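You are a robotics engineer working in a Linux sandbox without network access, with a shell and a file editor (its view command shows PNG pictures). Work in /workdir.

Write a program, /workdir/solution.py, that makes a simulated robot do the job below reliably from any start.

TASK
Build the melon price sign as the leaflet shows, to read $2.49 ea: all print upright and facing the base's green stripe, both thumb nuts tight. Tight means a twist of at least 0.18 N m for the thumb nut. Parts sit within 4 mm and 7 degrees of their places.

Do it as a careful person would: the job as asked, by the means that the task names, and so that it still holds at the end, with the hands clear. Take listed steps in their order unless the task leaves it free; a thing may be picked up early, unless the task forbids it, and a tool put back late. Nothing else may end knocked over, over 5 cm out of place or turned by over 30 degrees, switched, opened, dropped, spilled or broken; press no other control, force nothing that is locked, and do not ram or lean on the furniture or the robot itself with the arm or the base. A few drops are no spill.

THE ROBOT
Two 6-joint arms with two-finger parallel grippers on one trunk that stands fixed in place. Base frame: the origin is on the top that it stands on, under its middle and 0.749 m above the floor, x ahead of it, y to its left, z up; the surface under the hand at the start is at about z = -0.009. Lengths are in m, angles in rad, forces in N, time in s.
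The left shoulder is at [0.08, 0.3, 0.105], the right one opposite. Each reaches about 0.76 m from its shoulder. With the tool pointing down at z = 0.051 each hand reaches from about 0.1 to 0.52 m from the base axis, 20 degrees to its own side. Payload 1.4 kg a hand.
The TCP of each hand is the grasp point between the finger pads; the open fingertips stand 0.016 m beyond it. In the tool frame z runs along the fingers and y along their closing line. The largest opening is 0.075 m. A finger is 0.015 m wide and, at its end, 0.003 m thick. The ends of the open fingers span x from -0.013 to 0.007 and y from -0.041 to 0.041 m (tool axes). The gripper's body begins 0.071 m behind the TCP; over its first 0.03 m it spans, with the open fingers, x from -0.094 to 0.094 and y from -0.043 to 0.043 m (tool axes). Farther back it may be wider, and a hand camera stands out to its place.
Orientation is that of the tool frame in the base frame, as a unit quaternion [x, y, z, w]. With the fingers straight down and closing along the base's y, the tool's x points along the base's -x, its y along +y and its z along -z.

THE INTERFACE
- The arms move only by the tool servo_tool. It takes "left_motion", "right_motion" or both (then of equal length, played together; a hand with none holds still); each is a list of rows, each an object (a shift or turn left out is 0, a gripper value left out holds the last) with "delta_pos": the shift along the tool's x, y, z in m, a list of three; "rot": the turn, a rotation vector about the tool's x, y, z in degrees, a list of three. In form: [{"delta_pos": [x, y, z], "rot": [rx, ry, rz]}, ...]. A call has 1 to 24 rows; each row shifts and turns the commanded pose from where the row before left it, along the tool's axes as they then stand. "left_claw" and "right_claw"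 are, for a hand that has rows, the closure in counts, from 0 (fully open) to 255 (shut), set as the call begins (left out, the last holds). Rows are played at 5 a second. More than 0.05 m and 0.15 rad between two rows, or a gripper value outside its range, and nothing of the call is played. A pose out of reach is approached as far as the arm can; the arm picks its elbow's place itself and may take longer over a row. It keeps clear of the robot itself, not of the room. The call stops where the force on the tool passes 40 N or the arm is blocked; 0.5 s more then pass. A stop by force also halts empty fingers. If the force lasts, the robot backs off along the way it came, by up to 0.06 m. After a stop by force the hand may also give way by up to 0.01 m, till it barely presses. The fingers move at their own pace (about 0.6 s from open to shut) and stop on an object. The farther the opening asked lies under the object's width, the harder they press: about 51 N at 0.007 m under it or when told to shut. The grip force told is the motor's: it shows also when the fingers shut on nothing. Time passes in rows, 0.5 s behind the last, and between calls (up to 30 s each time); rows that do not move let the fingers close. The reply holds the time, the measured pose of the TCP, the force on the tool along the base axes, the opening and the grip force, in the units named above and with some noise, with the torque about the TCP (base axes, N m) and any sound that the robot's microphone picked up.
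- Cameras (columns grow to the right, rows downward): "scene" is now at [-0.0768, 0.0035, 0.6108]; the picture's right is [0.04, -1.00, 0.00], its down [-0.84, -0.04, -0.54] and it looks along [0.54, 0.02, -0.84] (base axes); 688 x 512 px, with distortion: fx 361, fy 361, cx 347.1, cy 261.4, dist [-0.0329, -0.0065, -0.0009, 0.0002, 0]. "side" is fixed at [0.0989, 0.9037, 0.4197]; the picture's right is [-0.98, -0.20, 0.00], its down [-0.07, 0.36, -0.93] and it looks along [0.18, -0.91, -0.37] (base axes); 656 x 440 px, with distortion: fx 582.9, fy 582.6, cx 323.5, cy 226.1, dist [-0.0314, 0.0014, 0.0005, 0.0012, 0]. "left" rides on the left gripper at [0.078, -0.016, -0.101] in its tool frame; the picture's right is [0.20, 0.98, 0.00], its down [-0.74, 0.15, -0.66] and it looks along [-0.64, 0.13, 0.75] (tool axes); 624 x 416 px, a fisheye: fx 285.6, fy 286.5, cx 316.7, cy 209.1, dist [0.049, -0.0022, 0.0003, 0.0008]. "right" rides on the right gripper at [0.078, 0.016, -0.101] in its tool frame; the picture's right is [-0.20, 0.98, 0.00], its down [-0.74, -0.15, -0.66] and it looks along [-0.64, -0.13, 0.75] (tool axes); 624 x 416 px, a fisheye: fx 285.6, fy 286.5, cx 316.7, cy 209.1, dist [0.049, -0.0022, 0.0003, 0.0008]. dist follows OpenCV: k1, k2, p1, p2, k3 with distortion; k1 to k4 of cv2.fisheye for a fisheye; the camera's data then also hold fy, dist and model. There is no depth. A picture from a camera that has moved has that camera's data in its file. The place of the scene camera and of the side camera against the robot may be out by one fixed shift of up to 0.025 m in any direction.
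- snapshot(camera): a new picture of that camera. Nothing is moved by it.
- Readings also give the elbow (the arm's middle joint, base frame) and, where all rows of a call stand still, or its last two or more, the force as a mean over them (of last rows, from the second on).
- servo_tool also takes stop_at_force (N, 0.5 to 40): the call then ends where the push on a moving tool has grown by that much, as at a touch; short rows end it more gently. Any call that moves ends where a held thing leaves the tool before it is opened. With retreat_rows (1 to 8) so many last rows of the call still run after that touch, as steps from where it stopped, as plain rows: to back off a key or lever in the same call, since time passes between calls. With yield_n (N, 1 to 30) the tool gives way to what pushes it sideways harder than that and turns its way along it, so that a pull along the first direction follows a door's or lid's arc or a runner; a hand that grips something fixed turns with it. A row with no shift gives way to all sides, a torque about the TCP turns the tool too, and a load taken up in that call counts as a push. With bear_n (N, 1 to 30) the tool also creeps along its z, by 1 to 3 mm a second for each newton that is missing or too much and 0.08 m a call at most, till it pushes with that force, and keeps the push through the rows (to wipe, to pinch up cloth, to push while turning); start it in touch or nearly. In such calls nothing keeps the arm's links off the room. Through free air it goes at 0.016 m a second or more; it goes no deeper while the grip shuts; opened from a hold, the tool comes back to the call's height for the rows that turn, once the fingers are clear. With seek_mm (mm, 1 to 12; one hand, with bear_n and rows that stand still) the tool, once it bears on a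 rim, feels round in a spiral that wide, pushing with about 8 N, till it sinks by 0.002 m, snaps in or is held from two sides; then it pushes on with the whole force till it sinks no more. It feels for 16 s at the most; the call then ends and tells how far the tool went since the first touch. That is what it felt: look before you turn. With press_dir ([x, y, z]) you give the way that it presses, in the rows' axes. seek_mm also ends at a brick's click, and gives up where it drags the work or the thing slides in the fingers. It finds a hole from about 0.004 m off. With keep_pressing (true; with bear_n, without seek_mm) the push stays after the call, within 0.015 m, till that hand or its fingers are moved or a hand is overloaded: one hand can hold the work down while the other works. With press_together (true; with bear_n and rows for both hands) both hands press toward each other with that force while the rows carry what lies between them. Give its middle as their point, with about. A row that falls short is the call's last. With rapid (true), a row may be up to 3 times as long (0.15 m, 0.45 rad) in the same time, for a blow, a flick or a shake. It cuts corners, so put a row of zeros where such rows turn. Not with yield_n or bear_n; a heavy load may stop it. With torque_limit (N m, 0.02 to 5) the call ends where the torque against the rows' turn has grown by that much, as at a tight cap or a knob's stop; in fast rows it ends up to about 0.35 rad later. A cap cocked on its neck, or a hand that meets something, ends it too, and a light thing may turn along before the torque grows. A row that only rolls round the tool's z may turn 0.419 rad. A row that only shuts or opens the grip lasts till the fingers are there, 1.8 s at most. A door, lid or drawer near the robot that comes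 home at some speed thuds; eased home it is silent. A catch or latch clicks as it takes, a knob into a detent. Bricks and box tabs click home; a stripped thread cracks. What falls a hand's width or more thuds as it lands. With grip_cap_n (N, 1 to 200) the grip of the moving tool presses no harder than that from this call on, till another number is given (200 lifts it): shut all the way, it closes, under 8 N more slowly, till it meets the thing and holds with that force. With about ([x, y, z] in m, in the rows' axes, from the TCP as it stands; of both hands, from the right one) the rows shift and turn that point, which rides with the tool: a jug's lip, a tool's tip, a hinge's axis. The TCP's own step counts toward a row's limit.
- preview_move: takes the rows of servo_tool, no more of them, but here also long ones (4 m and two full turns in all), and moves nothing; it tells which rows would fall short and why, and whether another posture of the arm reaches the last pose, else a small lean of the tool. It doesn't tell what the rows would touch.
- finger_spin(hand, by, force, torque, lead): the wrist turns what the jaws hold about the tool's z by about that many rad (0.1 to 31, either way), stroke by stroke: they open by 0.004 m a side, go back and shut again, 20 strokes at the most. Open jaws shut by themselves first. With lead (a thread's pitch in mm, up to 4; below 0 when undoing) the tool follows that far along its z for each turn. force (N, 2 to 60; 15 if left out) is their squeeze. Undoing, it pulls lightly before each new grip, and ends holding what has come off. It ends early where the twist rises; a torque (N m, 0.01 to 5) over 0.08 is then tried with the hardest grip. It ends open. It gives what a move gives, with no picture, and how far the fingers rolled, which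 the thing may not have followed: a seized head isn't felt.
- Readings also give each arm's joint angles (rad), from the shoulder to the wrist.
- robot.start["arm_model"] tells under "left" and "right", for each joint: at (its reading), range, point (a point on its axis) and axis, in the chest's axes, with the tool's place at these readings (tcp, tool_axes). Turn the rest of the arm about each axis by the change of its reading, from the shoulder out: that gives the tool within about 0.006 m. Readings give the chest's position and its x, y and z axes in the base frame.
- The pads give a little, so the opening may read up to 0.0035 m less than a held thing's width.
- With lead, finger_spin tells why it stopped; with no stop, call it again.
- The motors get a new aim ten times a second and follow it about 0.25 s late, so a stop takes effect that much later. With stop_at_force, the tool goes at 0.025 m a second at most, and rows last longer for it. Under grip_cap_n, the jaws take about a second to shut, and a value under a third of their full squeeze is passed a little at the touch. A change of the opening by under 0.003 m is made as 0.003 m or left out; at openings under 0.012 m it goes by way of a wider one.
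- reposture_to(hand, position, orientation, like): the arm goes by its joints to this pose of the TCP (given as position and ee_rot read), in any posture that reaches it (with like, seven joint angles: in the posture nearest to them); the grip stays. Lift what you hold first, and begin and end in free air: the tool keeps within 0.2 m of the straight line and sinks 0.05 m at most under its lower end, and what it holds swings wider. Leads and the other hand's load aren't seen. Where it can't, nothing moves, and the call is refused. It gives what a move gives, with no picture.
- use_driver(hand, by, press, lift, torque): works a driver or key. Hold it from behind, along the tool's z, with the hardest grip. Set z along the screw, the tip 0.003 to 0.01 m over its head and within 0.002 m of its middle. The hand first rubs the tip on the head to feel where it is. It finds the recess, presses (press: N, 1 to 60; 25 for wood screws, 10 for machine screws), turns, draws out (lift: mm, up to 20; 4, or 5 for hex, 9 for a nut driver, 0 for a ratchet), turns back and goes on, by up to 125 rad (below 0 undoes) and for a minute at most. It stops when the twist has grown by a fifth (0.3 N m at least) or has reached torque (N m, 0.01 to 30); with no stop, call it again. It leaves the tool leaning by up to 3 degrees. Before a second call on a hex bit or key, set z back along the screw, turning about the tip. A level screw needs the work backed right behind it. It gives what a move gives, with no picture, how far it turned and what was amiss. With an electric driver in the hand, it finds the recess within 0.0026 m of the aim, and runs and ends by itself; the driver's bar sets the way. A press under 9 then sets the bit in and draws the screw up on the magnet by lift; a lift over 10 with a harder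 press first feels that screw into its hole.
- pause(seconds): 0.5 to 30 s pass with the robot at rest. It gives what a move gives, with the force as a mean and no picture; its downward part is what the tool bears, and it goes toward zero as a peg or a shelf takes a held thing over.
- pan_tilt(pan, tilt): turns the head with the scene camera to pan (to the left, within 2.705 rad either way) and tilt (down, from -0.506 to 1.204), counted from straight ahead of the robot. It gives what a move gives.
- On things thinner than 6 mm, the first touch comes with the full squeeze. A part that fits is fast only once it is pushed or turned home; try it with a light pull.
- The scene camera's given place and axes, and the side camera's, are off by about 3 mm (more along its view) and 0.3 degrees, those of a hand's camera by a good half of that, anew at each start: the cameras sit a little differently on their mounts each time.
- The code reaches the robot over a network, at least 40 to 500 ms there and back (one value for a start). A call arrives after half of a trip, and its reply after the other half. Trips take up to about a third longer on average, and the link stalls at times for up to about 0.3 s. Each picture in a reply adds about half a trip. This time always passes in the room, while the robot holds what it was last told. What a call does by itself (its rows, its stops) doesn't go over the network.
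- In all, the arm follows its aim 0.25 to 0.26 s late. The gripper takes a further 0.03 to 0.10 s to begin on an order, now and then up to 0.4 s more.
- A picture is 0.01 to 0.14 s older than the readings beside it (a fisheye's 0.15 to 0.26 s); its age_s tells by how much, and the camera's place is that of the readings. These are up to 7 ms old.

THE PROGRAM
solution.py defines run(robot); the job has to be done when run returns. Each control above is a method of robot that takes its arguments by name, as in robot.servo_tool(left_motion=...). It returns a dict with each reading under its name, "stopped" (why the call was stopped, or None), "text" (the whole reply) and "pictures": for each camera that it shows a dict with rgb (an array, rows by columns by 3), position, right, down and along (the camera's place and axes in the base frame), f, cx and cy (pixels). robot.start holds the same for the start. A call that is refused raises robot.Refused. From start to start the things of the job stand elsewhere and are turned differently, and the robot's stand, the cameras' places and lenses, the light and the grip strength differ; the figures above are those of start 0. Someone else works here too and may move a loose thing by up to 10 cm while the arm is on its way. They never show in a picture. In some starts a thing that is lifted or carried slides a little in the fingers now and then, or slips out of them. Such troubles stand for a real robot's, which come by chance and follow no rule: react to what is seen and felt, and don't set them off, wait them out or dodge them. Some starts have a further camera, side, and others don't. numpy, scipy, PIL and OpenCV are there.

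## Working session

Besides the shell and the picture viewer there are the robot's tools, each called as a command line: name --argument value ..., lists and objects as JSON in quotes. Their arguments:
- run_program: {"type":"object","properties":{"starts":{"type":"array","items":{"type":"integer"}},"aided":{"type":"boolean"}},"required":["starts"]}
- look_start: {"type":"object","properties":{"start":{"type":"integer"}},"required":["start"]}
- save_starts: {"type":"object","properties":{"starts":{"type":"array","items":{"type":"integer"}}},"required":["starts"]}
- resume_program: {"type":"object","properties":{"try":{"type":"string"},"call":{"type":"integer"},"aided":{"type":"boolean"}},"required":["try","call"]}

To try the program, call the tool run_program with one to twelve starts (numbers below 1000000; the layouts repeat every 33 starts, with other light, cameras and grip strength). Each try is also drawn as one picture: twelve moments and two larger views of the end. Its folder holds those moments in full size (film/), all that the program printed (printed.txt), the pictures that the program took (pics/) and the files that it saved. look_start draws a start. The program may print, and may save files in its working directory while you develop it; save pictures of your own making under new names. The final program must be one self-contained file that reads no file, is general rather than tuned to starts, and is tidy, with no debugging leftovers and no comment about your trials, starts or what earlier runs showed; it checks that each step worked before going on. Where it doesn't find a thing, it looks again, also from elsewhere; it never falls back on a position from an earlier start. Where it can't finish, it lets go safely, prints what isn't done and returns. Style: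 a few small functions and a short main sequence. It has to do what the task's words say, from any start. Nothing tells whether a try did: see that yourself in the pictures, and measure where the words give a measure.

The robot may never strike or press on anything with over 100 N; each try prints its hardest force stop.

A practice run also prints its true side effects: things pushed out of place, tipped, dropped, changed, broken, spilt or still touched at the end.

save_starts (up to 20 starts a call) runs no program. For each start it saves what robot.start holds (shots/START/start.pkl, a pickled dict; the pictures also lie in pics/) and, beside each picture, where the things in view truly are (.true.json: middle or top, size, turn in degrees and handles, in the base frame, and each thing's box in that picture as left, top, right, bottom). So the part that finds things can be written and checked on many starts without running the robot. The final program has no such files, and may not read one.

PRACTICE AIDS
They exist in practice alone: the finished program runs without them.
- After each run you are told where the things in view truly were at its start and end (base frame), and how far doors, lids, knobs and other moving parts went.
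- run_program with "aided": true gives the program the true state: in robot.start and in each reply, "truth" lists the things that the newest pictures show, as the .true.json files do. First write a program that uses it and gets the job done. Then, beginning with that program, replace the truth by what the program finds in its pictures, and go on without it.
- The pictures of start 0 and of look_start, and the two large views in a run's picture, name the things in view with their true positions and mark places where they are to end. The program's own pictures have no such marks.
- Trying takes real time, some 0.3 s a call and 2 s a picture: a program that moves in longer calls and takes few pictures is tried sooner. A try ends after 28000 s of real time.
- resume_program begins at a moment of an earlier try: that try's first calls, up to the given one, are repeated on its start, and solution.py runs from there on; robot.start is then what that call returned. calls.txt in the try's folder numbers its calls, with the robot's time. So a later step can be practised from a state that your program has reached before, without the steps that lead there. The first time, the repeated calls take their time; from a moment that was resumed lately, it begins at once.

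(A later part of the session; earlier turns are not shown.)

```bash
cd /workdir; cat src/e_motion.py src/f_plan.py; cat dev/dry.py dev/dryall.sh
```

```text
# ---------------------------------------------------------------- moving without touching

PARK = np.array([0, -.6, 1.45, 1.48, 0, 0])
ESCAPE = np.array([.025, .06, .12])
MAST = np.vstack([beads((0, 0, 10), (0, 0, 50), 58, 2), beads((-5, 0, 110), (-130, 0, 600), 35, 10)])


class Room:
    """All that an arm must keep clear of. Spared things are left out; postures are those of the other arm."""

    def __init__(self, arm, spared=(), postures=None):
        self.arm, self.load, cell = arm, arm.held(), arm.cell
        solids = [(cell.table.pose() @ shift(z=-.1), np.array([2, 2, .1]))]
        solids += [(other.foot, np.array([.04, .1, .002])) for other in cell.arms]
        solids += [s for thing in cell.things.values() if thing not in (self.load, *spared) for s in thing.solids()]
        self.poses, self.halves = inv([T for T, _ in solids]), np.array([half for _, half in solids])
        other = arm.other()
        groups = other.balls(other.q, 0)[:1]
        for q in [other.q] if postures is None else postures:
            groups += [(centres, radii + .012 * (radii > .03)) for centres, radii in other.balls(q, other.opening)[1:]]
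        self.posts = np.vstack([MAST, np.column_stack(joined(groups))])

    def gaps(self, centres, radii):
        """Clearance of each ball from the surroundings."""
        gap = ball_gaps(centres, radii, self.posts[:, :3], self.posts[:, 3])
        points = np.ascontiguousarray(centres.reshape(-1, 3).T)
        for T, half in zip(self.poses, self.halves):
            outside = np.maximum(np.abs(T[:3, :3] @ points + T[:3, 3:]) - half[:, None], 0)
            gap = np.minimum(gap, np.sqrt((outside ** 2).sum(0)).reshape(gap.shape) - radii)
        return gap

    def check(self, q, opening, loaded=False):
        """Centres and clearances of the arm's balls, for a list of readings q."""
        groups = self.arm.balls(q, opening)
        if loaded and self.load:
            points = self.load.shape.points
            groups.append((apply(self.arm.frames(q)[-1] @ self.load.local(), points), np.full(len(points), .002)))
        (centres, radii), outer = joined(groups[1:]), joined(groups[4:])
        gap = self.gaps(centres, radii)
        own = gap[:, -len(outer[1]):]
        np.minimum(own, ball_gaps(*outer, *joined(groups[:3])) + .005, out=own)
        return centres, gap

    def clearance(self, q, opening, loaded=False):
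        return self.check(q, opening, loaded)[1].min(1) if len(q) else np.zeros(0)


def joined(groups):
    return np.concatenate([c for c, _ in groups], -2), np.concatenate([r for _, r in groups])


def ball_gaps(centres, radii, others, other_radii):
    square = ((centres ** 2).sum(-1)[..., None] + (others ** 2).sum(-1)[..., None, :]
              - 2 * centres @ np.swapaxes(others, -1, -2))
    return (np.sqrt(np.abs(square)) - other_radii).min(-1) - radii


def route(arm, goal):
    """A joint path to the goal that keeps a margin, which may shrink only toward its two ends."""
    room, random = Room(arm), arm.cell.random
    end_centres, end_gaps = room.check(np.array([arm.q, goal]), arm.opening, True)
    end_margins = end_gaps - .3 * np.abs(end_gaps) - .001

    def free(a, b, margin=.025, growth=.15):
        for step in (.2, .025):
            q = np.linspace(a, b, int(np.abs(b - a).max() / step) + 3)
            centres, gaps = room.check(q, arm.opening, True)
            away = norm(centres[:, None] - end_centres, axis=-1)
            if wrist_radius(q).min() < .04 or (gaps < np.minimum(margin, (end_margins + growth * away).min(1))).any():
                return False
        return True

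    if end_gaps[1].min() < -.004:
        return []
    if free(arm.q, goal):
        return [goal]
    trees = [[[arm.q]], [[goal]]]
    for tree in trees:
        T = arm.frames(tree[0][0])[-1]
        for way_out in (T @ shift(z=-ESCAPE), shift(z=ESCAPE) @ T, T @ shift(ESCAPE, 0, -ESCAPE), T @ shift(-ESCAPE, 0, -ESCAPE)):
            path = tree[0]
            for via in np.clip(arm.joints(way_out), LOW, HIGH):
                if free(path[-1], via, growth=.06):
                    path = path + [via]
                    tree.append(path)
    for attempt in range(500):
        caution, boldness = (.025 - attempt * 3e-5, .15 - attempt * 2e-4), min(1, .15 + attempt / 80)
        via = arm.q + np.clip(random.uniform(-.3, 1.3), 0, 1) * (goal - arm.q)
        via[1:5] += random.uniform(0, boldness) * (PARK - via)[1:5]
        via = np.clip(via + random.normal(0, .4 * boldness * random.random(), 6), LOW + .03, HIGH - .03)
        reached = []
        for tree in trees:
            nearest = sorted(tree, key=lambda path: norm(path[-1] - via))[:3]
            reached.append(next((path + [via] for path in nearest if free(path[-1], via, *caution)), None))
            tree += filter(None, reached[-1:])
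        if all(reached):
            rest, path = reached[0] + reached[1][-2::-1], []
            while len(rest) > 1:
                rest = rest[next(k for k in range(len(rest) - 1, 0, -1) if k == 1 or free(rest[0], rest[k])):]
                path.append(rest[0])
            return path
    return []


def reach(arm, q):
    """Goes to the readings q if there is a free way; tells whether there was."""
    path = route(arm, np.clip(q, LOW, HIGH))
    if not path:
        return False
    arm.bias *= .3
    for load in filter(None, [arm.held(), arm.other().held()]):
        load.loosen(load.slide(2, 1))
    return arm.drive(path[:-1] + [np.clip(path[-1] + lead(arm, path[-1] - [arm.q, *path][-2]), LOW, HIGH)])


def travel(arm, q):
    if not reach(arm, q):
        raise Setback(f'no free way for the {arm.hand} arm')


def lead(arm, step):
    """How far the command must run ahead for the joints to make this step against their friction."""
    return FRICTION * np.clip(step / .002, -1, 1) + arm.bias


def make_way(arm, postures):
    """Parks the arm high up and clear of the postures that the other arm is going to take."""
    parks = PARK + np.outer([0, .5, 1, -.5, 1.4], [SIDE[arm.hand], 0, 0, 0, 0, 0])
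    parks[:, 5] = 0 if arm.held() else arm.q[5]
    theirs = joined([group for q in postures for group in arm.other().balls(q, .075)])
    room = np.minimum(ball_gaps(*joined(arm.balls(parks, .075)[2:]), *theirs).min(1), .09)
    order = np.argsort((Room(arm, postures=[]).clearance(parks, .075) < .03) - room, kind='stable')
    return any(np.abs(arm.q - q).max() < .1 or reach(arm, q) for q in parks[order])


def park_both(cell):
    """Parks the arms in whichever order they get past each other."""
    for arm in 2 * cell.arms:
        make_way(arm, [arm.other().q])


def open_to(arm, opening):
    """Sets the opening of the empty hand, after withdrawing it if something is near the fingers."""
    if abs(arm.opening - opening) < .002:
        return
    if min(Room(arm).clearance(arm.q[None], w)[0] for w in np.linspace(arm.opening, opening, 4)) < .005:
        if not make_way(arm, [arm.other().q]):
            raise Setback(f'no room to open the {arm.hand} hand')
    arm.grip(opening)


def steer(arm, T, pace=.4):
    """Moves the tool in a straight line to a pose close by."""
    move, ahead = untwist(inv(arm.pose()) @ T), lead(arm, arm.joints(T) - arm.q)
    shares = np.linspace(0, 1, int(max(norm(move[:3]) / .015, norm(move[3:]) / .13)) + 2)[1:]
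    arm.drive([np.clip(arm.joints(arm.pose() @ twist(move * u)) + ahead, LOW, HIGH) for u in shares], pace)


def learn(arm, T, gain=.4):
    """Remembers by how much the joints fell short of the tool pose T."""
    arm.bias = np.clip(arm.bias + gain * (arm.joints(T) - arm.q), -.015, .015)


def settle(arm, target, tolerance=.001, tries=4):
    """Steers until the tool is at the pose that target() gives."""
    for _ in range(tries):
        error = untwist(inv(arm.pose()) @ target())
        if norm(error[:3]) + .03 * norm(error[3:]) < tolerance:
            break
        steer(arm, target())
        learn(arm, target())


# ---------------------------------------------------------------- choosing grasps

RETREATS = np.array([[side, 0, -back, *lean, 0] for back in (.025, .045, .07, .1) for side in (0, -.035, .035)
                     for lean in ((0, 0), (0, .2), (0, -.2), (0, .4), (0, -.4), (.25, 0), (-.25, 0))])
WAYS_OUT = np.array([[PAD @ twist(share * retreat) @ inv(PAD) for share in (.2, .5, .75, 1)] for retreat in RETREATS])
STANDOFF = shift(z=-.04)
LIFT = .035
SPARE = .018
GRIP_SPOTS = {
    TILE: [(0, 54, 0), (-7, 55, .4), (7, 55, .4), (0, 34, 1), (0, 17, 1)],
    POST: [(0, 125, .2), (0, 95, 0), (0, 60, .2), (0, 25, 1)],
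    STRIP: [(x, z, .5 * (x == 0) + (z - 11) / 4) for x in (-45, 0, 45) for z in (11, 15, 17.5)] + [(-85, 12, 2), (85, 12, 2)],
    PANEL: [(x, z, .5 * (x == 0) + (z > 26)) for x in (-45, 0, 45) for z in (26, 37)],
    BAR: [(0, 10.5, 0), (0, 13, .3), (-50, 12, .8), (50, 12, .8), (-85, 12, 3), (85, 12, 3)],
    NUT: [(0, 11, 0), (0, 13, .2)],
    MELON: [(0, 28, 0), (0, 35, .3), (0, 20, .3), (-20, 34, 1), (20, 34, 1), (0, 12, 1)],
    STAR: [(0, 40, 0), (-15, 40, .7), (15, 40, .7), (0, 52, .3), (0, 24, .3), (0, 13, 1)]}
EDGE_SPOTS = {TILE: [(0, 20), (0, 48)], STRIP: [(-30, 9), (30, 9)], PANEL: [(-30, 23.5), (30, 23.5)], BAR: [(0, 6)],
              MELON: [(0, 42)], STAR: [(0, 39.5)], POST: [], NUT: []}
LEANS = PAD @ turn('x', np.array([0, .2, -.2, .4, -.4, .6, -.6])) @ inv(PAD)


def pinches_of(shape):
    """Where the pads may meet on the part, as (frame with y along the closing line, gripped width, cost)."""
    faces = [(np.eye(4), shape.size[1])]
    faces += [(turn('z', PI / 2), shape.size[0])] * (shape is POST)
    faces += [(turn('z', a), shape.size[0]) for a in np.radians(range(20, 180, 20))] * (shape is NUT)
    edges, span = (turn('x', PI / 2), shape.size[2]) if shape.size[0] > .1 else (turn('z', PI / 2), shape.size[0])
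    return ([(shift(x * MM, 0, z * MM) @ face, width, cost) for x, z, cost in GRIP_SPOTS[shape] for face, width in faces]
            + [(shift(x * MM, y, z * MM) @ edges, span, 4 + 300 * abs(y)) for x, z in EDGE_SPOTS[shape] for y in (-.0065, 0, .0065)])


def grasps_of(shape):
    """Tool poses in the part's frame, with the gripped width and a cost for each."""
    found = [(pinch @ turn('z', flip) @ turn('y', tilt) @ DOWN @ inv(PAD), width, cost)
             for pinch, width, cost in pinches_of(shape) for flip in (0, PI)
             for tilt in np.radians(np.r_[-45:46:5, 52.5:100:7.5, -52.5:-100:-7.5, 120:241:20])]
    poses, widths, costs = map(np.array, zip(*found))
    body = np.vstack([balls for link, balls in arm_balls('left', 0)[:-4] if link == 6])
    outside = np.abs(apply(poses, body[:, :3])[:, :, None] - shape.boxes[:, :3]) - shape.boxes[:, 3:]
    fits = (norm(np.maximum(outside, 0), axis=-1).min(-1) - body[:, 3]).min(-1) > .004
    return poses[fits], widths[fits], costs[fits]


def strain(room, stages):
    """Cost of each grasp from joint limits and clearance over stages (tool poses, openings); inf if it can't be."""
    joints = [room.arm.joints(tools) for tools, _ in stages]
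    spare = np.min([slack(q) for q in joints], 0)
    cost = np.where(spare > .025, (np.maximum(.2 - spare, 0) / .1) ** 2, np.inf)
    cost += (np.maximum(np.abs(joints[0][:, 4]) - .8, 0) / .4) ** 2 + (np.maximum(.8 - joints[0][:, 2], 0) / .3) ** 2
    gap = np.full(len(cost), .008)
    for q, (_, openings) in zip(joints, stages):
        for opening in np.unique(openings):
            some = np.isfinite(cost) & (openings == opening) & (gap > .001)
            gap[some] = np.minimum(gap[some], room.clearance(q[some], opening))
    return np.where(gap > .001, cost + ((.008 - gap) / .004) ** 2, np.inf)


def handling_cost(arm, part, way, poses, widths):
    """Cost of each grasp for taking the part along a way of poses, the last of which is a wish only."""
    room, tools = Room(arm, [part], postures=[]), way[0] @ poses
    stages = [(T @ poses, widths) for T in way[:-1]] + [(tools @ T, widths + SPARE) for T in shift(z=[0, -.012])]
    wishes = [(way[-1] @ poses, widths), (tools @ STANDOFF, widths + SPARE)]
    return strain(room, stages) + np.minimum(strain(room, wishes), 6) / 2 + np.arccos(np.clip(-tools[:, 2, 2], -1, 1)) ** 2


def way_out(arm, tool):
    """Stops, in the frame of a tool pose, on a free straight line to where the hand is well clear of everything."""
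    q = arm.joints(tool @ WAYS_OUT)
    gap = Room(arm).clearance(q.reshape(-1, 6), arm.opening).reshape(len(q), -1)
    worth = np.minimum(gap[:, -1], .025) + 4 * np.minimum(gap.min(1), .006) + np.minimum(slack(q).min(1), .03)
    return WAYS_OUT[np.argmax(worth - np.abs(RETREATS) @ [.1, 0, .04, .02, .005, 0])]


def above(arm, T, low, high):
    """The tool pose T raised as far as the arm can within the limits."""
    tools = shift(z=np.linspace(high, low, 8)) @ T
    q = arm.joints(tools[:-1])
    return tools[np.argmax(np.r_[(slack(q) > .02) & (Room(arm).clearance(q, arm.opening) > .002), True])]


def meeting_places(cell):
    """Poses between the arms at which a part might change hands."""
    places = shift(*cell.random.uniform([.24, -.08, .2], [.4, .08, .38], (700, 3)).T)
    places[:, :3, :3] = Rotation.random(700, random_state=1).as_matrix()
    return places


def hand_over_costs(arms, poses, widths, places):
    """Cost of a hand-over between each left and each right grasp, and the joint slack of each at each place."""
    hands, spare = [], []
    for arm, tools, width in zip(arms, poses, widths):
        balls = np.array([np.vstack([b for link, b in arm_balls(arm.hand, w + .004) if link == 6]) for w in width])
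        hands.append((apply(tools, balls[..., :3]), balls[0, :, 3] + .25 * np.maximum(-balls[0, :, 2], 0)))
        q = arm.joints(places @ tools[:, None])
        spare.append(np.minimum(slack(q), np.minimum(1.4 - np.abs(q[..., 4]), q[..., 2] - .5)))
    gap = np.array([ball_gaps(*hands[1], centres, hands[0][1]).min(1) for centres in hands[0][0]])
    chances = (spare[0] > .2).astype(float) @ (spare[1] > .2).T
    cost = 7 + (np.maximum(.02 - gap, 0) / .007) ** 2 + 10 / (chances + 1)
    return np.where((gap > .005) & (chances > 3), cost, np.inf), spare


def pick_costs(job, poses, widths):
    """Cost of each grasp for each arm to pick the part up; for a part far off it chooses a job.lean of the hand."""
    part = job.part
    way_up = shift(z=np.array([0, .022 if part.shape is POST else .015, LIFT])) @ part.pose()
    options = []
    for lean in LEANS[:1 if isinstance(part.parent, Thing) else None]:
        costs = np.array([handling_cost(arm, part, way_up, poses @ lean, widths) for arm in part.cell.arms])
        options.append((np.sort(costs, None)[3] + 10 * abs(lean[1, 2]), lean, costs))
    _, job.lean, costs = min(options, key=first)
    return costs


def plan(cell, job):
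    """The cheapest chain of (arm, grasp, width) from where the part is to its seat; it also chooses job.turn."""
    part, (poses, widths, costs) = job.part, grasps_of(job.part.shape)
    if part.parent in cell.arms:
        poses, widths, costs = np.r_[poses, [inv(part.local())]], np.r_[widths, part.parent.opening], np.r_[costs, 0]
        begin = np.full((2, len(poses)), np.inf)
        begin[cell.arms.index(part.parent), -1] = 0
    else:
        begin = pick_costs(job, poses, widths) + costs
    finish = [[handling_cost(arm, part, job.way() @ turn('z', a), poses, widths) for a in job.turns] for arm in cell.arms]
    turns, finish = np.argmin(finish, 1), np.min(finish, 1) + costs
    cost, chain = (begin + finish).min(), [np.unravel_index(np.argmin(begin + finish), begin.shape)]
    for allowance in (7, 18, 20, 24, 30) * (part.shape is not NUT):
        if cost > begin.min() + finish.min() + allowance:
            cost, chain = min((cost, chain), chain_of_hands(cell, (poses, widths, costs), begin, finish, job.chain))
    if part.shape in (NUT, BAR) and cost > begin.min() + finish.min() + 25 * (1 + job.relays):
        side, k = np.unravel_index(np.argmin(begin), begin.shape)
        return [(cell.arms[side], poses[k], widths[k]), cell.table]
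    if not np.isfinite(cost):
        raise Setback(f'no grasp for the {part.name}')
    job.turn, job.chain, job.cost = job.turns[turns[chain[-1]]], [k for _, k in chain[1:]], cost
    return [(cell.arms[side], poses[k], widths[k]) for side, k in chain]


def chain_of_hands(cell, grasps, begin, finish, favourites):
    """Shortest way over hand-overs among some of the grasps; returns its cost and a list of (side, grasp number)."""
    poses, widths, costs = grasps
    chosen = [np.unique([*np.argsort(begin[side])[:60], *np.argsort(finish[side])[:60], *favourites,
                         *np.argsort((1 + costs) * cell.random.random(len(poses)))[:90]]) for side in (0, 1)]
    across = hand_over_costs(cell.arms, [poses[k] for k in chosen], [widths[k] for k in chosen], meeting_places(cell))[0]
    nodes = [(side, k) for side in (0, 1) for k in chosen[side]]
    steps, n = np.full((len(nodes),) * 2, np.inf), len(across)
    steps[:n, n:], steps[n:, :n] = across + costs[chosen[1]] / 2, across.T + costs[chosen[0]] / 2
    last = to_go = np.array([finish[node] for node in nodes])
    for _ in range(3):
        to_go = np.minimum(to_go, (steps + to_go).min(1))
    chain = [np.argmin([begin[node] for node in nodes] + to_go)]
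    while to_go[chain[-1]] < last[chain[-1]]:
        chain.append(np.argmin(steps[chain[-1]] + to_go))
    return begin[nodes[chain[0]]] + to_go[chain[0]], [nodes[i] for i in chain]


def viewpoints(arm, focus, postures=None, distances=(.14, .4)):
    """Readings at which the arm is well clear and its camera has the point in view."""
    random, count = arm.cell.random, 9000
    cameras = np.tile(np.eye(4), (count, 1, 1))
    cameras[:, :3, :3] = Rotation.from_quat(random.normal(size=(count, 4))).as_matrix()
    aside = turn('y', random.uniform(-.6, .6, count)) @ turn('x', random.uniform(-.5, -.1, count))
    q = arm.joints(shift(*focus) @ cameras @ shift(z=-random.uniform(*distances, count)) @ aside @ inv(arm.camera.local()))
    q = q[(slack(q) > .08) & (np.abs(q[:, 4]) < 1.2) & (q[:, 2] > .5) & (links(arm.hand, q)[-1][:, 2, 3] > .06)]
    return q[Room(arm, postures=postures).clearance(q, .075) > .025]


def doubt_after(arm, q, things, wanted):
    """Variance left in the wanted combinations of numbers after a picture of things from the readings q."""
    here, arm.q = arm.q, q
    *_, numbers, _, H = View(arm).edges(things)
    arm.q = here
    cov = 9 * arm.cell.belief.cov + 1e-7 * np.eye(H.shape[1])
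    information = inv(cov) + H.T / (.2 + .06 * np.bincount(numbers)[numbers]) @ H
    return np.trace(wanted @ np.linalg.solve(information, wanted.T))


def take_view(arm, things, focus, wanted, postures=None):
    """Moves the empty hand to where its camera tells most about the wanted numbers, if it can get there."""
    choices = viewpoints(arm, focus, postures)
    eyes = (arm.frames(choices)[-1] @ arm.camera.local())[:, :3, 3] - focus
    choices = choices[eyes[:, 2] > .3 * norm(eyes, axis=1)][:60]
    open_to(arm, .075)
    return any(reach(arm, q) for q in sorted(choices, key=lambda q: doubt_after(arm, q, things, wanted))[:4])


def point_sway(frame, point):
    """How a point of the room that rides on the frame shifts with the uncertain numbers."""
    return (adjoint(shift(*-point)) @ frame.sway())[:3]
"""Kinematic dry run: ideal arm, no pictures."""
exec(open("/workdir/dev/lib.py").read())
import traceback
os.chdir('/tmp');exec(open('/workdir/dev/hooks.py').read())
class Sim:
    class Refused(Exception): pass
    def __init__(s,n):
        s.start=load(n);s.start['truth']=truth(n);c=Cell(Fake(n));s.T={a.hand:a.aim for a in c.arms};s.w={h:.075 for h in SIDE};s.t=0;s.calls=0;s.q={a.hand:a.q for a in c.arms}
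    def reply(s):
        r=dict(stopped=None,time=s.t,text='');s.calls+=1
        for h in SIDE:
            c=joints_for(h,s.T[h]);q=s.q[h]=np.clip(s.q[h],c-FRICTION*.8,c+FRICTION*.8);k=SIDE[h]
            r.update({h+'_joint angles':[-k*q[0],q[1],0,q[2],q[3],k*q[4]+PI/2,k*q[5]],h+'_position':links(h,q)[-1][:3,3],h+'_grip_width':s.w[h],h+'_wrist_torque':[0.,0,0],h+'_contact_force':[0,0,0]})
        return r
    def pause(s,seconds): s.t+=seconds;return s.reply()
    def servo_tool(s,**k):
        for h in SIDE:
            for r in k.get(h+'_motion',[]):
                assert norm(r['delta_pos'])<=.05 and np.radians(norm(r.get('rot',0)))<=.15,r
                s.T[h]=s.T[h]@twist(np.r_[r['delta_pos'],np.radians(r.get('rot',[0,0,0]))]);s.t+=.2
            if h+'_claw' in k: s.w[h]=.075*(1-k[h+'_claw']/255) or s.width
        s.t+=.7;return s.reply()
class Blind(View):
    def __init__(s,arm): s.arm,s.cell=arm,arm.cell;s.expected=collections.defaultdict(lambda:50);s.found=s.expected;arm.cell.robot.t+=.8
    def share(s,t): return 1
    def lacks(s,t): return False
look=lambda arm,*a,**k:Blind(arm)
_th=close_on
def close_on(arm,part,width): arm.cell.robot.width=width;return _th(arm,part,width)
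_sw=swing
def swing(arm,nut,*a,**k): _sw(arm,nut,*a,**k);nut.rest=shift(STUD*MM,0,.154);arm.torque[2]=.5
def push_home(arm,job): steer(arm,job.tool(shift(z=-job.depth)));return True
align_cameras=None
def note(*a):
    if a[0]=='STROKES': print('%s%d/%d'%(a[1][0],a[2],a[3]),end=' ')
    if a[0]=='PLAN' and cell.things[a[1]].parent not in cell.arms: print(a[1].replace('tile ','').replace(' ','')[:5]+':'+'>'.join(h[0]+str(t) for h,_,t in a[4]),end=' ',flush=True)
for n in eval(sys.argv[1]):
    t=time.time();cell=Cell(Sim(n));cell.read(cell.robot.start);cell.belief.mean+=cell.belief.root()@np.random.default_rng(n+int(os.environ.get('SEED',0))).normal(size=len(cell.belief.mean));from_truth(cell);[a.drive([PARK]) for a in cell.arms];print(n,end=' ')
    for job in jobs_of(cell.things):
        try:
            if job.part.name in('tile $','origin strip'): x=cell.things['base'] if job.part.shape is TILE else job.part;print('view %.1f'%max([v[0] for a in cell.arms for v in face_views(a,x,(-1,1))]),end=' ')
            try: fit(cell,job)
            except Setback as e: print('(%s)'%str(e)[:12],end=' ');park_both(cell);fit(cell,job)
        except Setback as e:
            tb=e.__traceback__
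            while tb.tb_next: tb=tb.tb_next
            L=tb.tb_frame.f_locals;info=''
            if 'begin' in L: info=[[sorted(set(np.degrees(np.arctan2(L['poses'][np.isfinite(c),2,0],-L['poses'][np.isfinite(c),2,2])).round().astype(int).tolist())) for c in L[k]] for k in('begin','finish')];info=[[x[:1]+x[-1:] for x in y] for y in info]
            if 'path' in L:
                a=L['arm'];g=Room(a).check(np.array([a.q,L['q']]),a.opening,True)[1];info=a.q,L['q'],g.min(1)*1000,g.argmin(1),g.shape[1]
            print('\n   !!',job.part.name,e,info,[f.name for f in traceback.extract_tb(e.__traceback__)[1:]]);b=cell.things['base'];job.part.attach(b,inv(b.pose())@job.seat(),doubt(1,1))
            for a in cell.arms: a.drive([PARK])
    print('sim %d s, cpu %d s'%(cell.robot.t,time.time()-t))
(python3 dry.py "$1[::2]" > /tmp/dry0.txt 2>&1) & python3 dry.py "$1[1::2]" > /tmp/dry1.txt 2>&1; wait
cat /tmp/dry0.txt /tmp/dry1.txt | grep -o "^[0-9][0-9]* \|!!.*\|.*Error.*" | sed "s/array//g; s/\['fetch', 'plan', 'plan'\]//" | tr '\n' ' ' | sed 's/!!/\n!!/g'
```

```bash
cd /workdir; cat src/d_vision.py
```

```text
# ---------------------------------------------------------------- measuring with edges

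def camera_pose(picture):
    T = shift(*picture['position'])
    T[:3, :3] = Rotation.from_matrix(np.transpose([picture[k] for k in ('right', 'down', 'along')])).as_matrix()
    return T


def hidden(eye, points, thing, own):
    """Which points the thing hides from the eye; own marks those that lie on the thing itself."""
    found = np.zeros(len(points), bool)
    for T, half in thing.solids():
        origin, rays = (eye - T[:3, 3]) @ T[:3, :3], (points - eye) @ T[:3, :3] + 1e-12
        a, b = (-half + 2e-4 - origin) / rays, (half - 2e-4 - origin) / rays
        enter, leave = np.minimum(a, b).max(1), np.maximum(a, b).min(1)
        found |= (0 < enter) & (enter < leave) & (np.where(own, leave, enter) < 1)
    return found


class View:
    """What a hand's camera is expected to show from where it is now."""

    def __init__(self, arm):
        self.arm, self.cell = arm, arm.cell
        self.data = arm.cell.robot.start['pictures'][arm.hand]
        self.postures = [(other.q, other.bend) for other in self.cell.arms]
        self.covers, self.eye = list(self.robot_covers()), arm.camera.pose()[:3, 3]

    def __enter__(self):
        """Within a with block the arms count as standing where they stood for this view."""
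        now = [(other.q, other.bend) for other in self.cell.arms]
        for other, (other.q, other.bend) in zip(self.cell.arms, self.postures):
            other.wobble(1)
        self.postures = now
        return self

    def __exit__(self, *error):
        self.__enter__()

    def project(self, points):
        """Pixels of points given in the camera's frame."""
        zoom, dx, dy = self.cell.belief.mean[self.arm.lens]
        r = np.hypot(points[..., 0], points[..., 1]) + 1e-12
        angle = np.arctan2(r, points[..., 2])
        scale = self.data['f'] * (1 + zoom) * angle * np.polyval([*self.data['dist'][::-1], 1], angle ** 2) / r
        return points[..., :2] * scale[..., None] + [self.data['cx'] + dx, self.data['cy'] + dy]

    def rays(self, pixels):
        """Directions in the camera's frame in which the pixels look."""
        offsets, table = (pixels - [self.data['cx'], self.data['cy']]) / self.data['f'], np.linspace(0, 1.4, 100)
        r = norm(offsets, axis=1) + 1e-9
        angle = np.interp(r, table * np.polyval([*self.data['dist'][::-1], 1], table ** 2), table)
        return np.c_[offsets * (np.sin(angle) / r)[:, None], np.cos(angle)]

    def robot_covers(self):
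        """For the lens rim and each piece of the robot: the pixels it covers, and its bounding planes on the near side."""
        rim = np.ones(self.data['rgb'].shape[:2], np.uint8)
        cv2.circle(rim, (round(self.data['cx']), round(self.data['cy'])), round(1.14 * self.data['f']), 0, -1)
        rim[[0, -1]] = rim[:, [0, -1]] = 1
        yield rim, np.zeros((0, 3)), np.zeros(0)
        for arm in self.cell.arms:
            frames = inv(self.arm.camera.pose()) @ arm.frames(arm.q)
            for link, balls in arm_balls(arm.hand, arm.opening):
                points = apply(frames[link], (balls[:, None, :3] + balls[:, None, 3:] * SPHERE).reshape(-1, 3))
                normals = SPHERE @ frames[link][:3, :3].T
                bounds = (points @ normals.T).max(0)
                points = points[points[:, 2] > np.maximum(.3 * norm(points, axis=1), .035)]
                if len(points) > 2:
                    hull = cv2.convexHull(self.project(points).round().astype(np.int32))
                    cover = cv2.polylines(cv2.fillConvexPoly(np.zeros_like(rim), hull, 1), [hull], True, 1, 4)
                    yield cover, normals[bounds < 0], bounds[bounds < 0] + .006 * (arm is self.arm and arm.opening < .008)

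    def pixels(self, points):
        """Pixels of points of the room, and whether the robot leaves them in sight."""
        local = apply(inv(self.arm.camera.pose()), points)
        pixels, seen = self.project(local), np.ones(local.shape[:-1], bool)
        index = np.clip(pixels, 0, np.array(self.data['rgb'].shape[1::-1]) - 1).astype(int)
        for cover, normals, bounds in self.covers:
            covered = seen & (cover[index[..., 1], index[..., 0]] > 0)
            seen[covered] = (local[covered] @ normals.T > bounds - .001).any(1)
        return pixels, seen

    def in_sight(self, thing, points):
        """Pixels of points given in the thing's frame, and whether nothing but the thing itself hides them."""
        points = apply(thing.pose(), points)
        pixels, seen = self.pixels(points)
        for other in self.cell.things.values():
            seen &= (other is thing) | ~hidden(self.eye, points.reshape(-1, 3), other, False).reshape(seen.shape)
        return pixels, seen

    def edges(self, things):
        """Visible edge samples: pixel, normal, kind, edge number, owner, pixel shift per uncertain number."""
        camera, camera_sway, found = self.arm.camera.pose(), self.arm.camera.sway(), []
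        to_camera, eye = inv(camera), camera[:3, 3]
        for owner, thing in enumerate(things):
            T, edges = thing.pose(), thing.shape.edges
            points = apply(T, edges[:, :3])
            facing = (edges[:, 6:12].reshape(-1, 2, 3) @ ((eye - points) @ T[:3, :3])[..., None])[..., 0] > 0
            pixels, keep = self.pixels(points)
            keep &= facing.any(1) & ~(facing.all(1) & (edges[:, 12] == ROUND))
            along = self.project(apply(to_camera @ T, edges[:, :3] + edges[:, 3:6])) - pixels
            length = norm(along, axis=1) + 1e-9
            grain = np.hypot(1, .08 / norm(points - eye, axis=1))
            keep &= np.diff(np.floor(np.cumsum(np.minimum(length / grain / (2 if thing.parent in self.cell.arms else 3.5), 1) * keep)), prepend=0) > 0
            points, pixels, normals = points[keep], pixels[keep], (along[:, ::-1] * [-1, 1] * (grain / length)[:, None])[keep]
            nudged = self.project(apply(to_camera, points[:, None] + 1e-5 * np.eye(3))) - pixels[:, None]
            slope = (nudged @ normals[..., None])[..., 0] / 1e-5
            H = np.c_[slope, np.cross(points, slope)] @ (thing.sway() - camera_sway)
            H[:, self.arm.lens] = np.c_[((pixels - [self.data['cx'], self.data['cy']]) * normals).sum(1), normals]
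            found.append(np.c_[points, pixels, normals, edges[keep, 12:], np.full(len(H), owner), H / grain[keep, None] ** 2])
        found = np.vstack(found)
        for thing in self.cell.things.values():
            if len(found):
                found = found[~hidden(eye, found[:, :3], thing, thing in things and found[:, 9] == things.index(thing))]
        return found[:, 3:5], found[:, 5:7], *found[:, 7:10].T.astype(int), found[:, 10:]


SPHERE = np.array([p / norm(p) for p in itertools.product((-1, 0, 1), repeat=3) if any(p)])


def best_fit(A, offsets, weights, starts, widths):
    """Soft matching of predicted edges to candidate offsets from many starts; returns the best."""
    for width in widths:
        pull = weights * np.exp(-.5 * ((offsets - (starts @ A.T)[..., None]) / width) ** 2)
        total = pull.sum(2) + .15
        trust, target = 1 - .15 / total, (pull * offsets).sum(2) / total
        stiffness = max(2 * width, 1) ** 2 * np.eye(A.shape[1]) + (A.T * trust[:, None]) @ A
        starts = np.linalg.solve(stiffness, (target @ A)[..., None])[..., 0]
    best = np.argmax(np.log(total).sum(1) - (starts ** 2).sum(1))
    return starts[best], trust[best], target[best] / (trust[best] + 1e-9)


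class Photo(View):
    """A new picture of a hand's camera."""

    def __init__(self, arm):
        arm.cell.read(arm.cell.robot.pause(seconds=.5))
        super().__init__(arm)
        self.rgb = arm.cell.robot.snapshot(camera=arm.hand)['pictures'][arm.hand]['rgb']
        self.light = cv2.GaussianBlur(255 * (self.rgb.astype(np.float32) / 255) ** 2.2, (0, 0), .6)
        self.expected, self.found = collections.Counter(), collections.Counter()

    def colours(self, thing, points):
        """Colours at rows of points of the thing, and whether these are in sight."""
        pixels, seen = self.in_sight(thing, points)
        return log_colours(sample(cv2.GaussianBlur(self.rgb, (3, 3), .7), pixels)) - self.arm.wood, seen

    def contrasts(self, pixels, normals, kinds, reach):
        """Offsets and weights of the strongest steps in colour along each normal."""
        steps = np.arange(-reach - 1.5, reach + 1.6, .5)
        lines = pixels[:, None] + steps[:, None] * normals[:, None]
        side = normals[:, None, ::-1] * [1, -1]
        colour = np.mean([cv2.remap(self.light, (lines + k * side).astype(np.float32), None, cv2.INTER_LINEAR,
                                    borderMode=cv2.BORDER_REPLICATE) for k in range(-2, 3)], 0)
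        change = colour[:, 2:] - colour[:, :-2]
        size = np.sqrt((change ** 2).mean(2)) * ((kinds[:, None] != HOLE) | (change.sum(2) > 0))
        a, b, c = size[:, :-2], size[:, 1:-1], size[:, 2:]
        strength = ((b > a) & (b >= c)) * b / np.sqrt(colour[:, 2:-2].mean(2) + 20)
        offsets = steps[2:-2] + np.clip(.25 * (a - c) / np.minimum(a - 2 * b + c, -1e-6), -1, 1)
        best = np.arange(len(pixels))[:, None], np.argsort(-strength, 1)[:, :6 if reach > 5 else 2]
        return offsets[best], strength[best] ** 3 / (strength[best] ** 3 + .027)

    def match(self, things, least=.55):
        """Fits the edges of things to the picture; the belief keeps the fit if enough of them are there."""
        belief = self.cell.belief
        pixels, normals, kinds, numbers, owners, H = self.edges(things)
        if len(H) < 10:
            return 0
        prior, root = belief.mean, belief.root()
        widest = min(36, 3 * np.percentile(norm(H @ root, axis=1), 90) + 3)
        z = np.zeros(len(prior))
        for stage, reach in enumerate([r for r in (widest, widest / 4, widest / 10) if r > 2.5] + [2]):
            if stage:
                belief.mean = prior + root @ z
                pixels, normals, kinds, numbers, owners, H = self.edges(things)
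                belief.mean = prior
                if len(H) < 10:
                    return 0
            A = H @ root
            offsets, weights = self.contrasts(pixels, normals, kinds, reach)
            offsets += (A @ z)[:, None]
            some = slice(None, None, 1 + len(A) // 250 * (reach > 4))
            power, modes = (part[..., -24:] for part in np.linalg.eigh(A.T @ A / len(A)))
            scatter = self.cell.random.normal(size=(80 if reach > 10 else 25 if reach > 4 else 1, 24))
            scatter[0] = 0
            starts = z @ modes + scatter / np.sqrt(1 + bool(stage) * np.abs(power) * (4 / reach) ** 2)
            widths = np.geomspace(max(reach / 4.5, .8), max(reach / 24, .7), 8 if reach > 4 else 4)
            fit, trust, target = best_fit(A[some] @ modes, offsets[some], weights[some], starts, widths)
            z = modes @ fit
        worth = 1 / np.sqrt(3 + np.bincount(numbers)[numbers])
        for owner, thing in enumerate(things):
            self.expected[thing], self.found[thing] = worth @ (owners == owner), worth @ ((owners == owner) & (trust > .5))
        share = np.average(trust > .5, weights=worth)
        if share > least:
            weight = trust / (.2 + .06 * np.bincount(numbers, trust)[numbers])
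            spread = inv(np.eye(len(z)) + A.T * weight @ A)
            belief.mean, belief.cov = prior + root @ spread @ (A.T * weight @ target), root @ spread @ root.T
        return share

    def share(self, thing):
        return self.found[thing] / max(self.expected[thing], 3)

    def lacks(self, thing):
        return self.expected[thing] > 8 and self.share(thing) < .4

    def match_loosely(self, thing, things, noise):
        """Like match, but lets the thing have moved by the noise where that explains clearly more edges."""
        belief, outcomes = self.cell.belief, []
        prior = belief.mean, belief.cov
        for loose in (False, True):
            belief.mean, belief.cov = prior
            thing.loosen(noise * loose)
            share = self.match(things)
            count = sum(self.expected[t] for t in things)
            missing = (1 - share) * count + loose * (.07 * count + 1.5)
            if not loose or (share > .6 and count > .7 * outcomes[0][1]):
                outcomes.append((missing, count, belief.mean, belief.cov, self.expected.copy(), self.found.copy()))
            if share > .88 or count < 8:
                break
        _, _, belief.mean, belief.cov, self.expected, self.found = min(outcomes, key=lambda outcome: outcome[0])
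        if len(outcomes) > 1 and outcomes[1][0] < outcomes[0][0]:
            note('   moved', thing.name, np.array([o[:2] for o in outcomes]).ravel(), 1000 * (belief.mean - prior[0])[thing.at])

    def match_ends(self, thing):
        """Slides the strip along itself onto its lime colour; edges tell little about that."""
        (length, depth, height), belief = thing.shape.size, self.cell.belief
        x, shifts, eye = np.arange(-170, 171) * MM, np.arange(-45, 46) * MM, apply(inv(thing.pose()), self.eye)[0]
        colours, seen = self.colours(thing, np.stack(np.broadcast_arrays(x, [[-MM], [0], [MM]], height / 2), -1))
        overhang = np.abs(x - eye[0]) / max(abs(2 * eye[1] / depth), abs(2 * eye[2] / height - 1), 1)
        votes = seen.all(0) * np.clip(limeness(colours).max(0) / .12 - 1.8, -1, 1)
        scores = (np.abs(x - shifts[:, None]) < length / 2 + overhang) @ votes - .2 * np.abs(shifts) / MM
        if scores.max() > max(scores[45] + 2, 15) and self.share(thing) > .55:
            note('   ends', thing.name, shifts[np.argmax(scores)] * 1000, scores.max(), scores[45])
            thing.loosen(doubt([2, 0, 0], 0))
            belief.mean[thing.at[0]] += shifts[np.argmax(scores)]
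            self.match([thing])

    def match_all(self):
        roots = [thing for thing in self.cell.things.values() if thing.root() is thing]
        sizes = {thing: len(self.edges(self.cell.load_of(thing))[0]) for thing in roots}
        for thing in sorted(filter(sizes.get, roots), key=sizes.get, reverse=True):
            if thing.parent in self.cell.arms:
                self.match_loosely(thing, [thing], thing.slide(3, 4))
            else:
                thing.loosen(doubt([.2, .2, 0], [0, 0, .03]))
                self.match_loosely(thing, self.cell.load_of(thing), doubt([4, 4, 0], [0, 0, 2]))
            for part in self.cell.load_of(thing)[1:]:
                if part.shape in (POST, BAR) and self.expected[part] > 8 and self.share(part) < .7:
                    self.match_loosely(part, [part], 5 * part.play())
        return self


def look(arm, sought=None):
    """Takes a picture and corrects the belief with all known things that it shows; searches wider for a sought one."""
    photo = Photo(arm).match_all()
    if sought and photo.lacks(sought) and sought.root().parent is arm.cell.table:
        photo.match_loosely(sought.root(), arm.cell.load_of(sought.root()), doubt([12, 12, 0], [0, 0, 3]))
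    if sought and sought.shape is STRIP:
        photo.match_ends(sought)
    return photo


def common_spots(photos):
    """Spots seen in two pictures: the numbers of both pictures and the two rays."""
    sift, matcher, spots, pairs = cv2.SIFT_create(1200, contrastThreshold=.02), cv2.BFMatcher(), [], []
    for photo in photos:
        keys, looks = sift.detectAndCompute(photo.rgb, 1 - np.max([cover for cover, *_ in photo.covers], 0))
        spots.append((photo.rays(np.reshape([key.pt for key in keys], (-1, 2))), looks))
    for (i, (rays, looks)), (j, (other_rays, other_looks)) in itertools.combinations(enumerate(spots), 2):
        if min(len(rays), len(other_rays)) > 2:
            forth, back = ({a.queryIdx: a.trainIdx for a, b in matcher.knnMatch(*two, 2) if a.distance < .72 * b.distance}
                           for two in ((looks, other_looks), (other_looks, looks)))
            found = [np.r_[i, j, rays[a], other_rays[b]] for a, b in forth.items()
                     if back.get(b) == a and rays[a] @ other_rays[b] < .9999]
            pairs += found[::1 + len(found) // 40]
    pairs = np.reshape(pairs, (-1, 8))
    return pairs[:, :2].T.astype(int), np.array([pairs[:, 2:5], pairs[:, 5:]])


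def align_cameras(photos):
    """Corrects the calibration of the arms so that the rays to a spot from different pictures meet."""
    belief, (numbers, rays) = photos[0].cell.belief, common_spots(photos)
    prior, root = belief.mean, belief.root()
    z = np.zeros(len(prior))
    for width in np.geomspace(.08, .005, 16):
        poses, sways = [], []
        for photo in photos:
            with photo:
                poses.append(photo.arm.camera.pose())
                sways.append(photo.arm.camera.sway() @ root)
        poses, sways = np.array(poses)[numbers], np.array(sways)[numbers]
        (a, b), eyes = (poses[..., :3, :3] @ rays[..., None])[..., 0], poses[..., :3, 3]
        moments = np.cross(eyes, [a, b])
        scale = norm(np.cross(eyes[1] - eyes[0], [a, b]), axis=(0, 2))
        miss = (a * moments[1] + b * moments[0]).sum(1) / scale
        slope = np.c_[np.cross(b, a), np.cross(moments[1], a) + np.cross(b, moments[0])] / scale[:, None]
        A = (slope[:, None] @ (sways[1] - sways[0]))[:, 0]
        weight = 1e4 / (1 + (miss / width) ** 4)
        spread = inv(np.eye(len(z)) + A.T * weight @ A)
        z = spread @ (A.T * weight @ (A @ z - miss))
        belief.mean = prior + root @ z
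    belief.cov = root @ spread @ root.T
```

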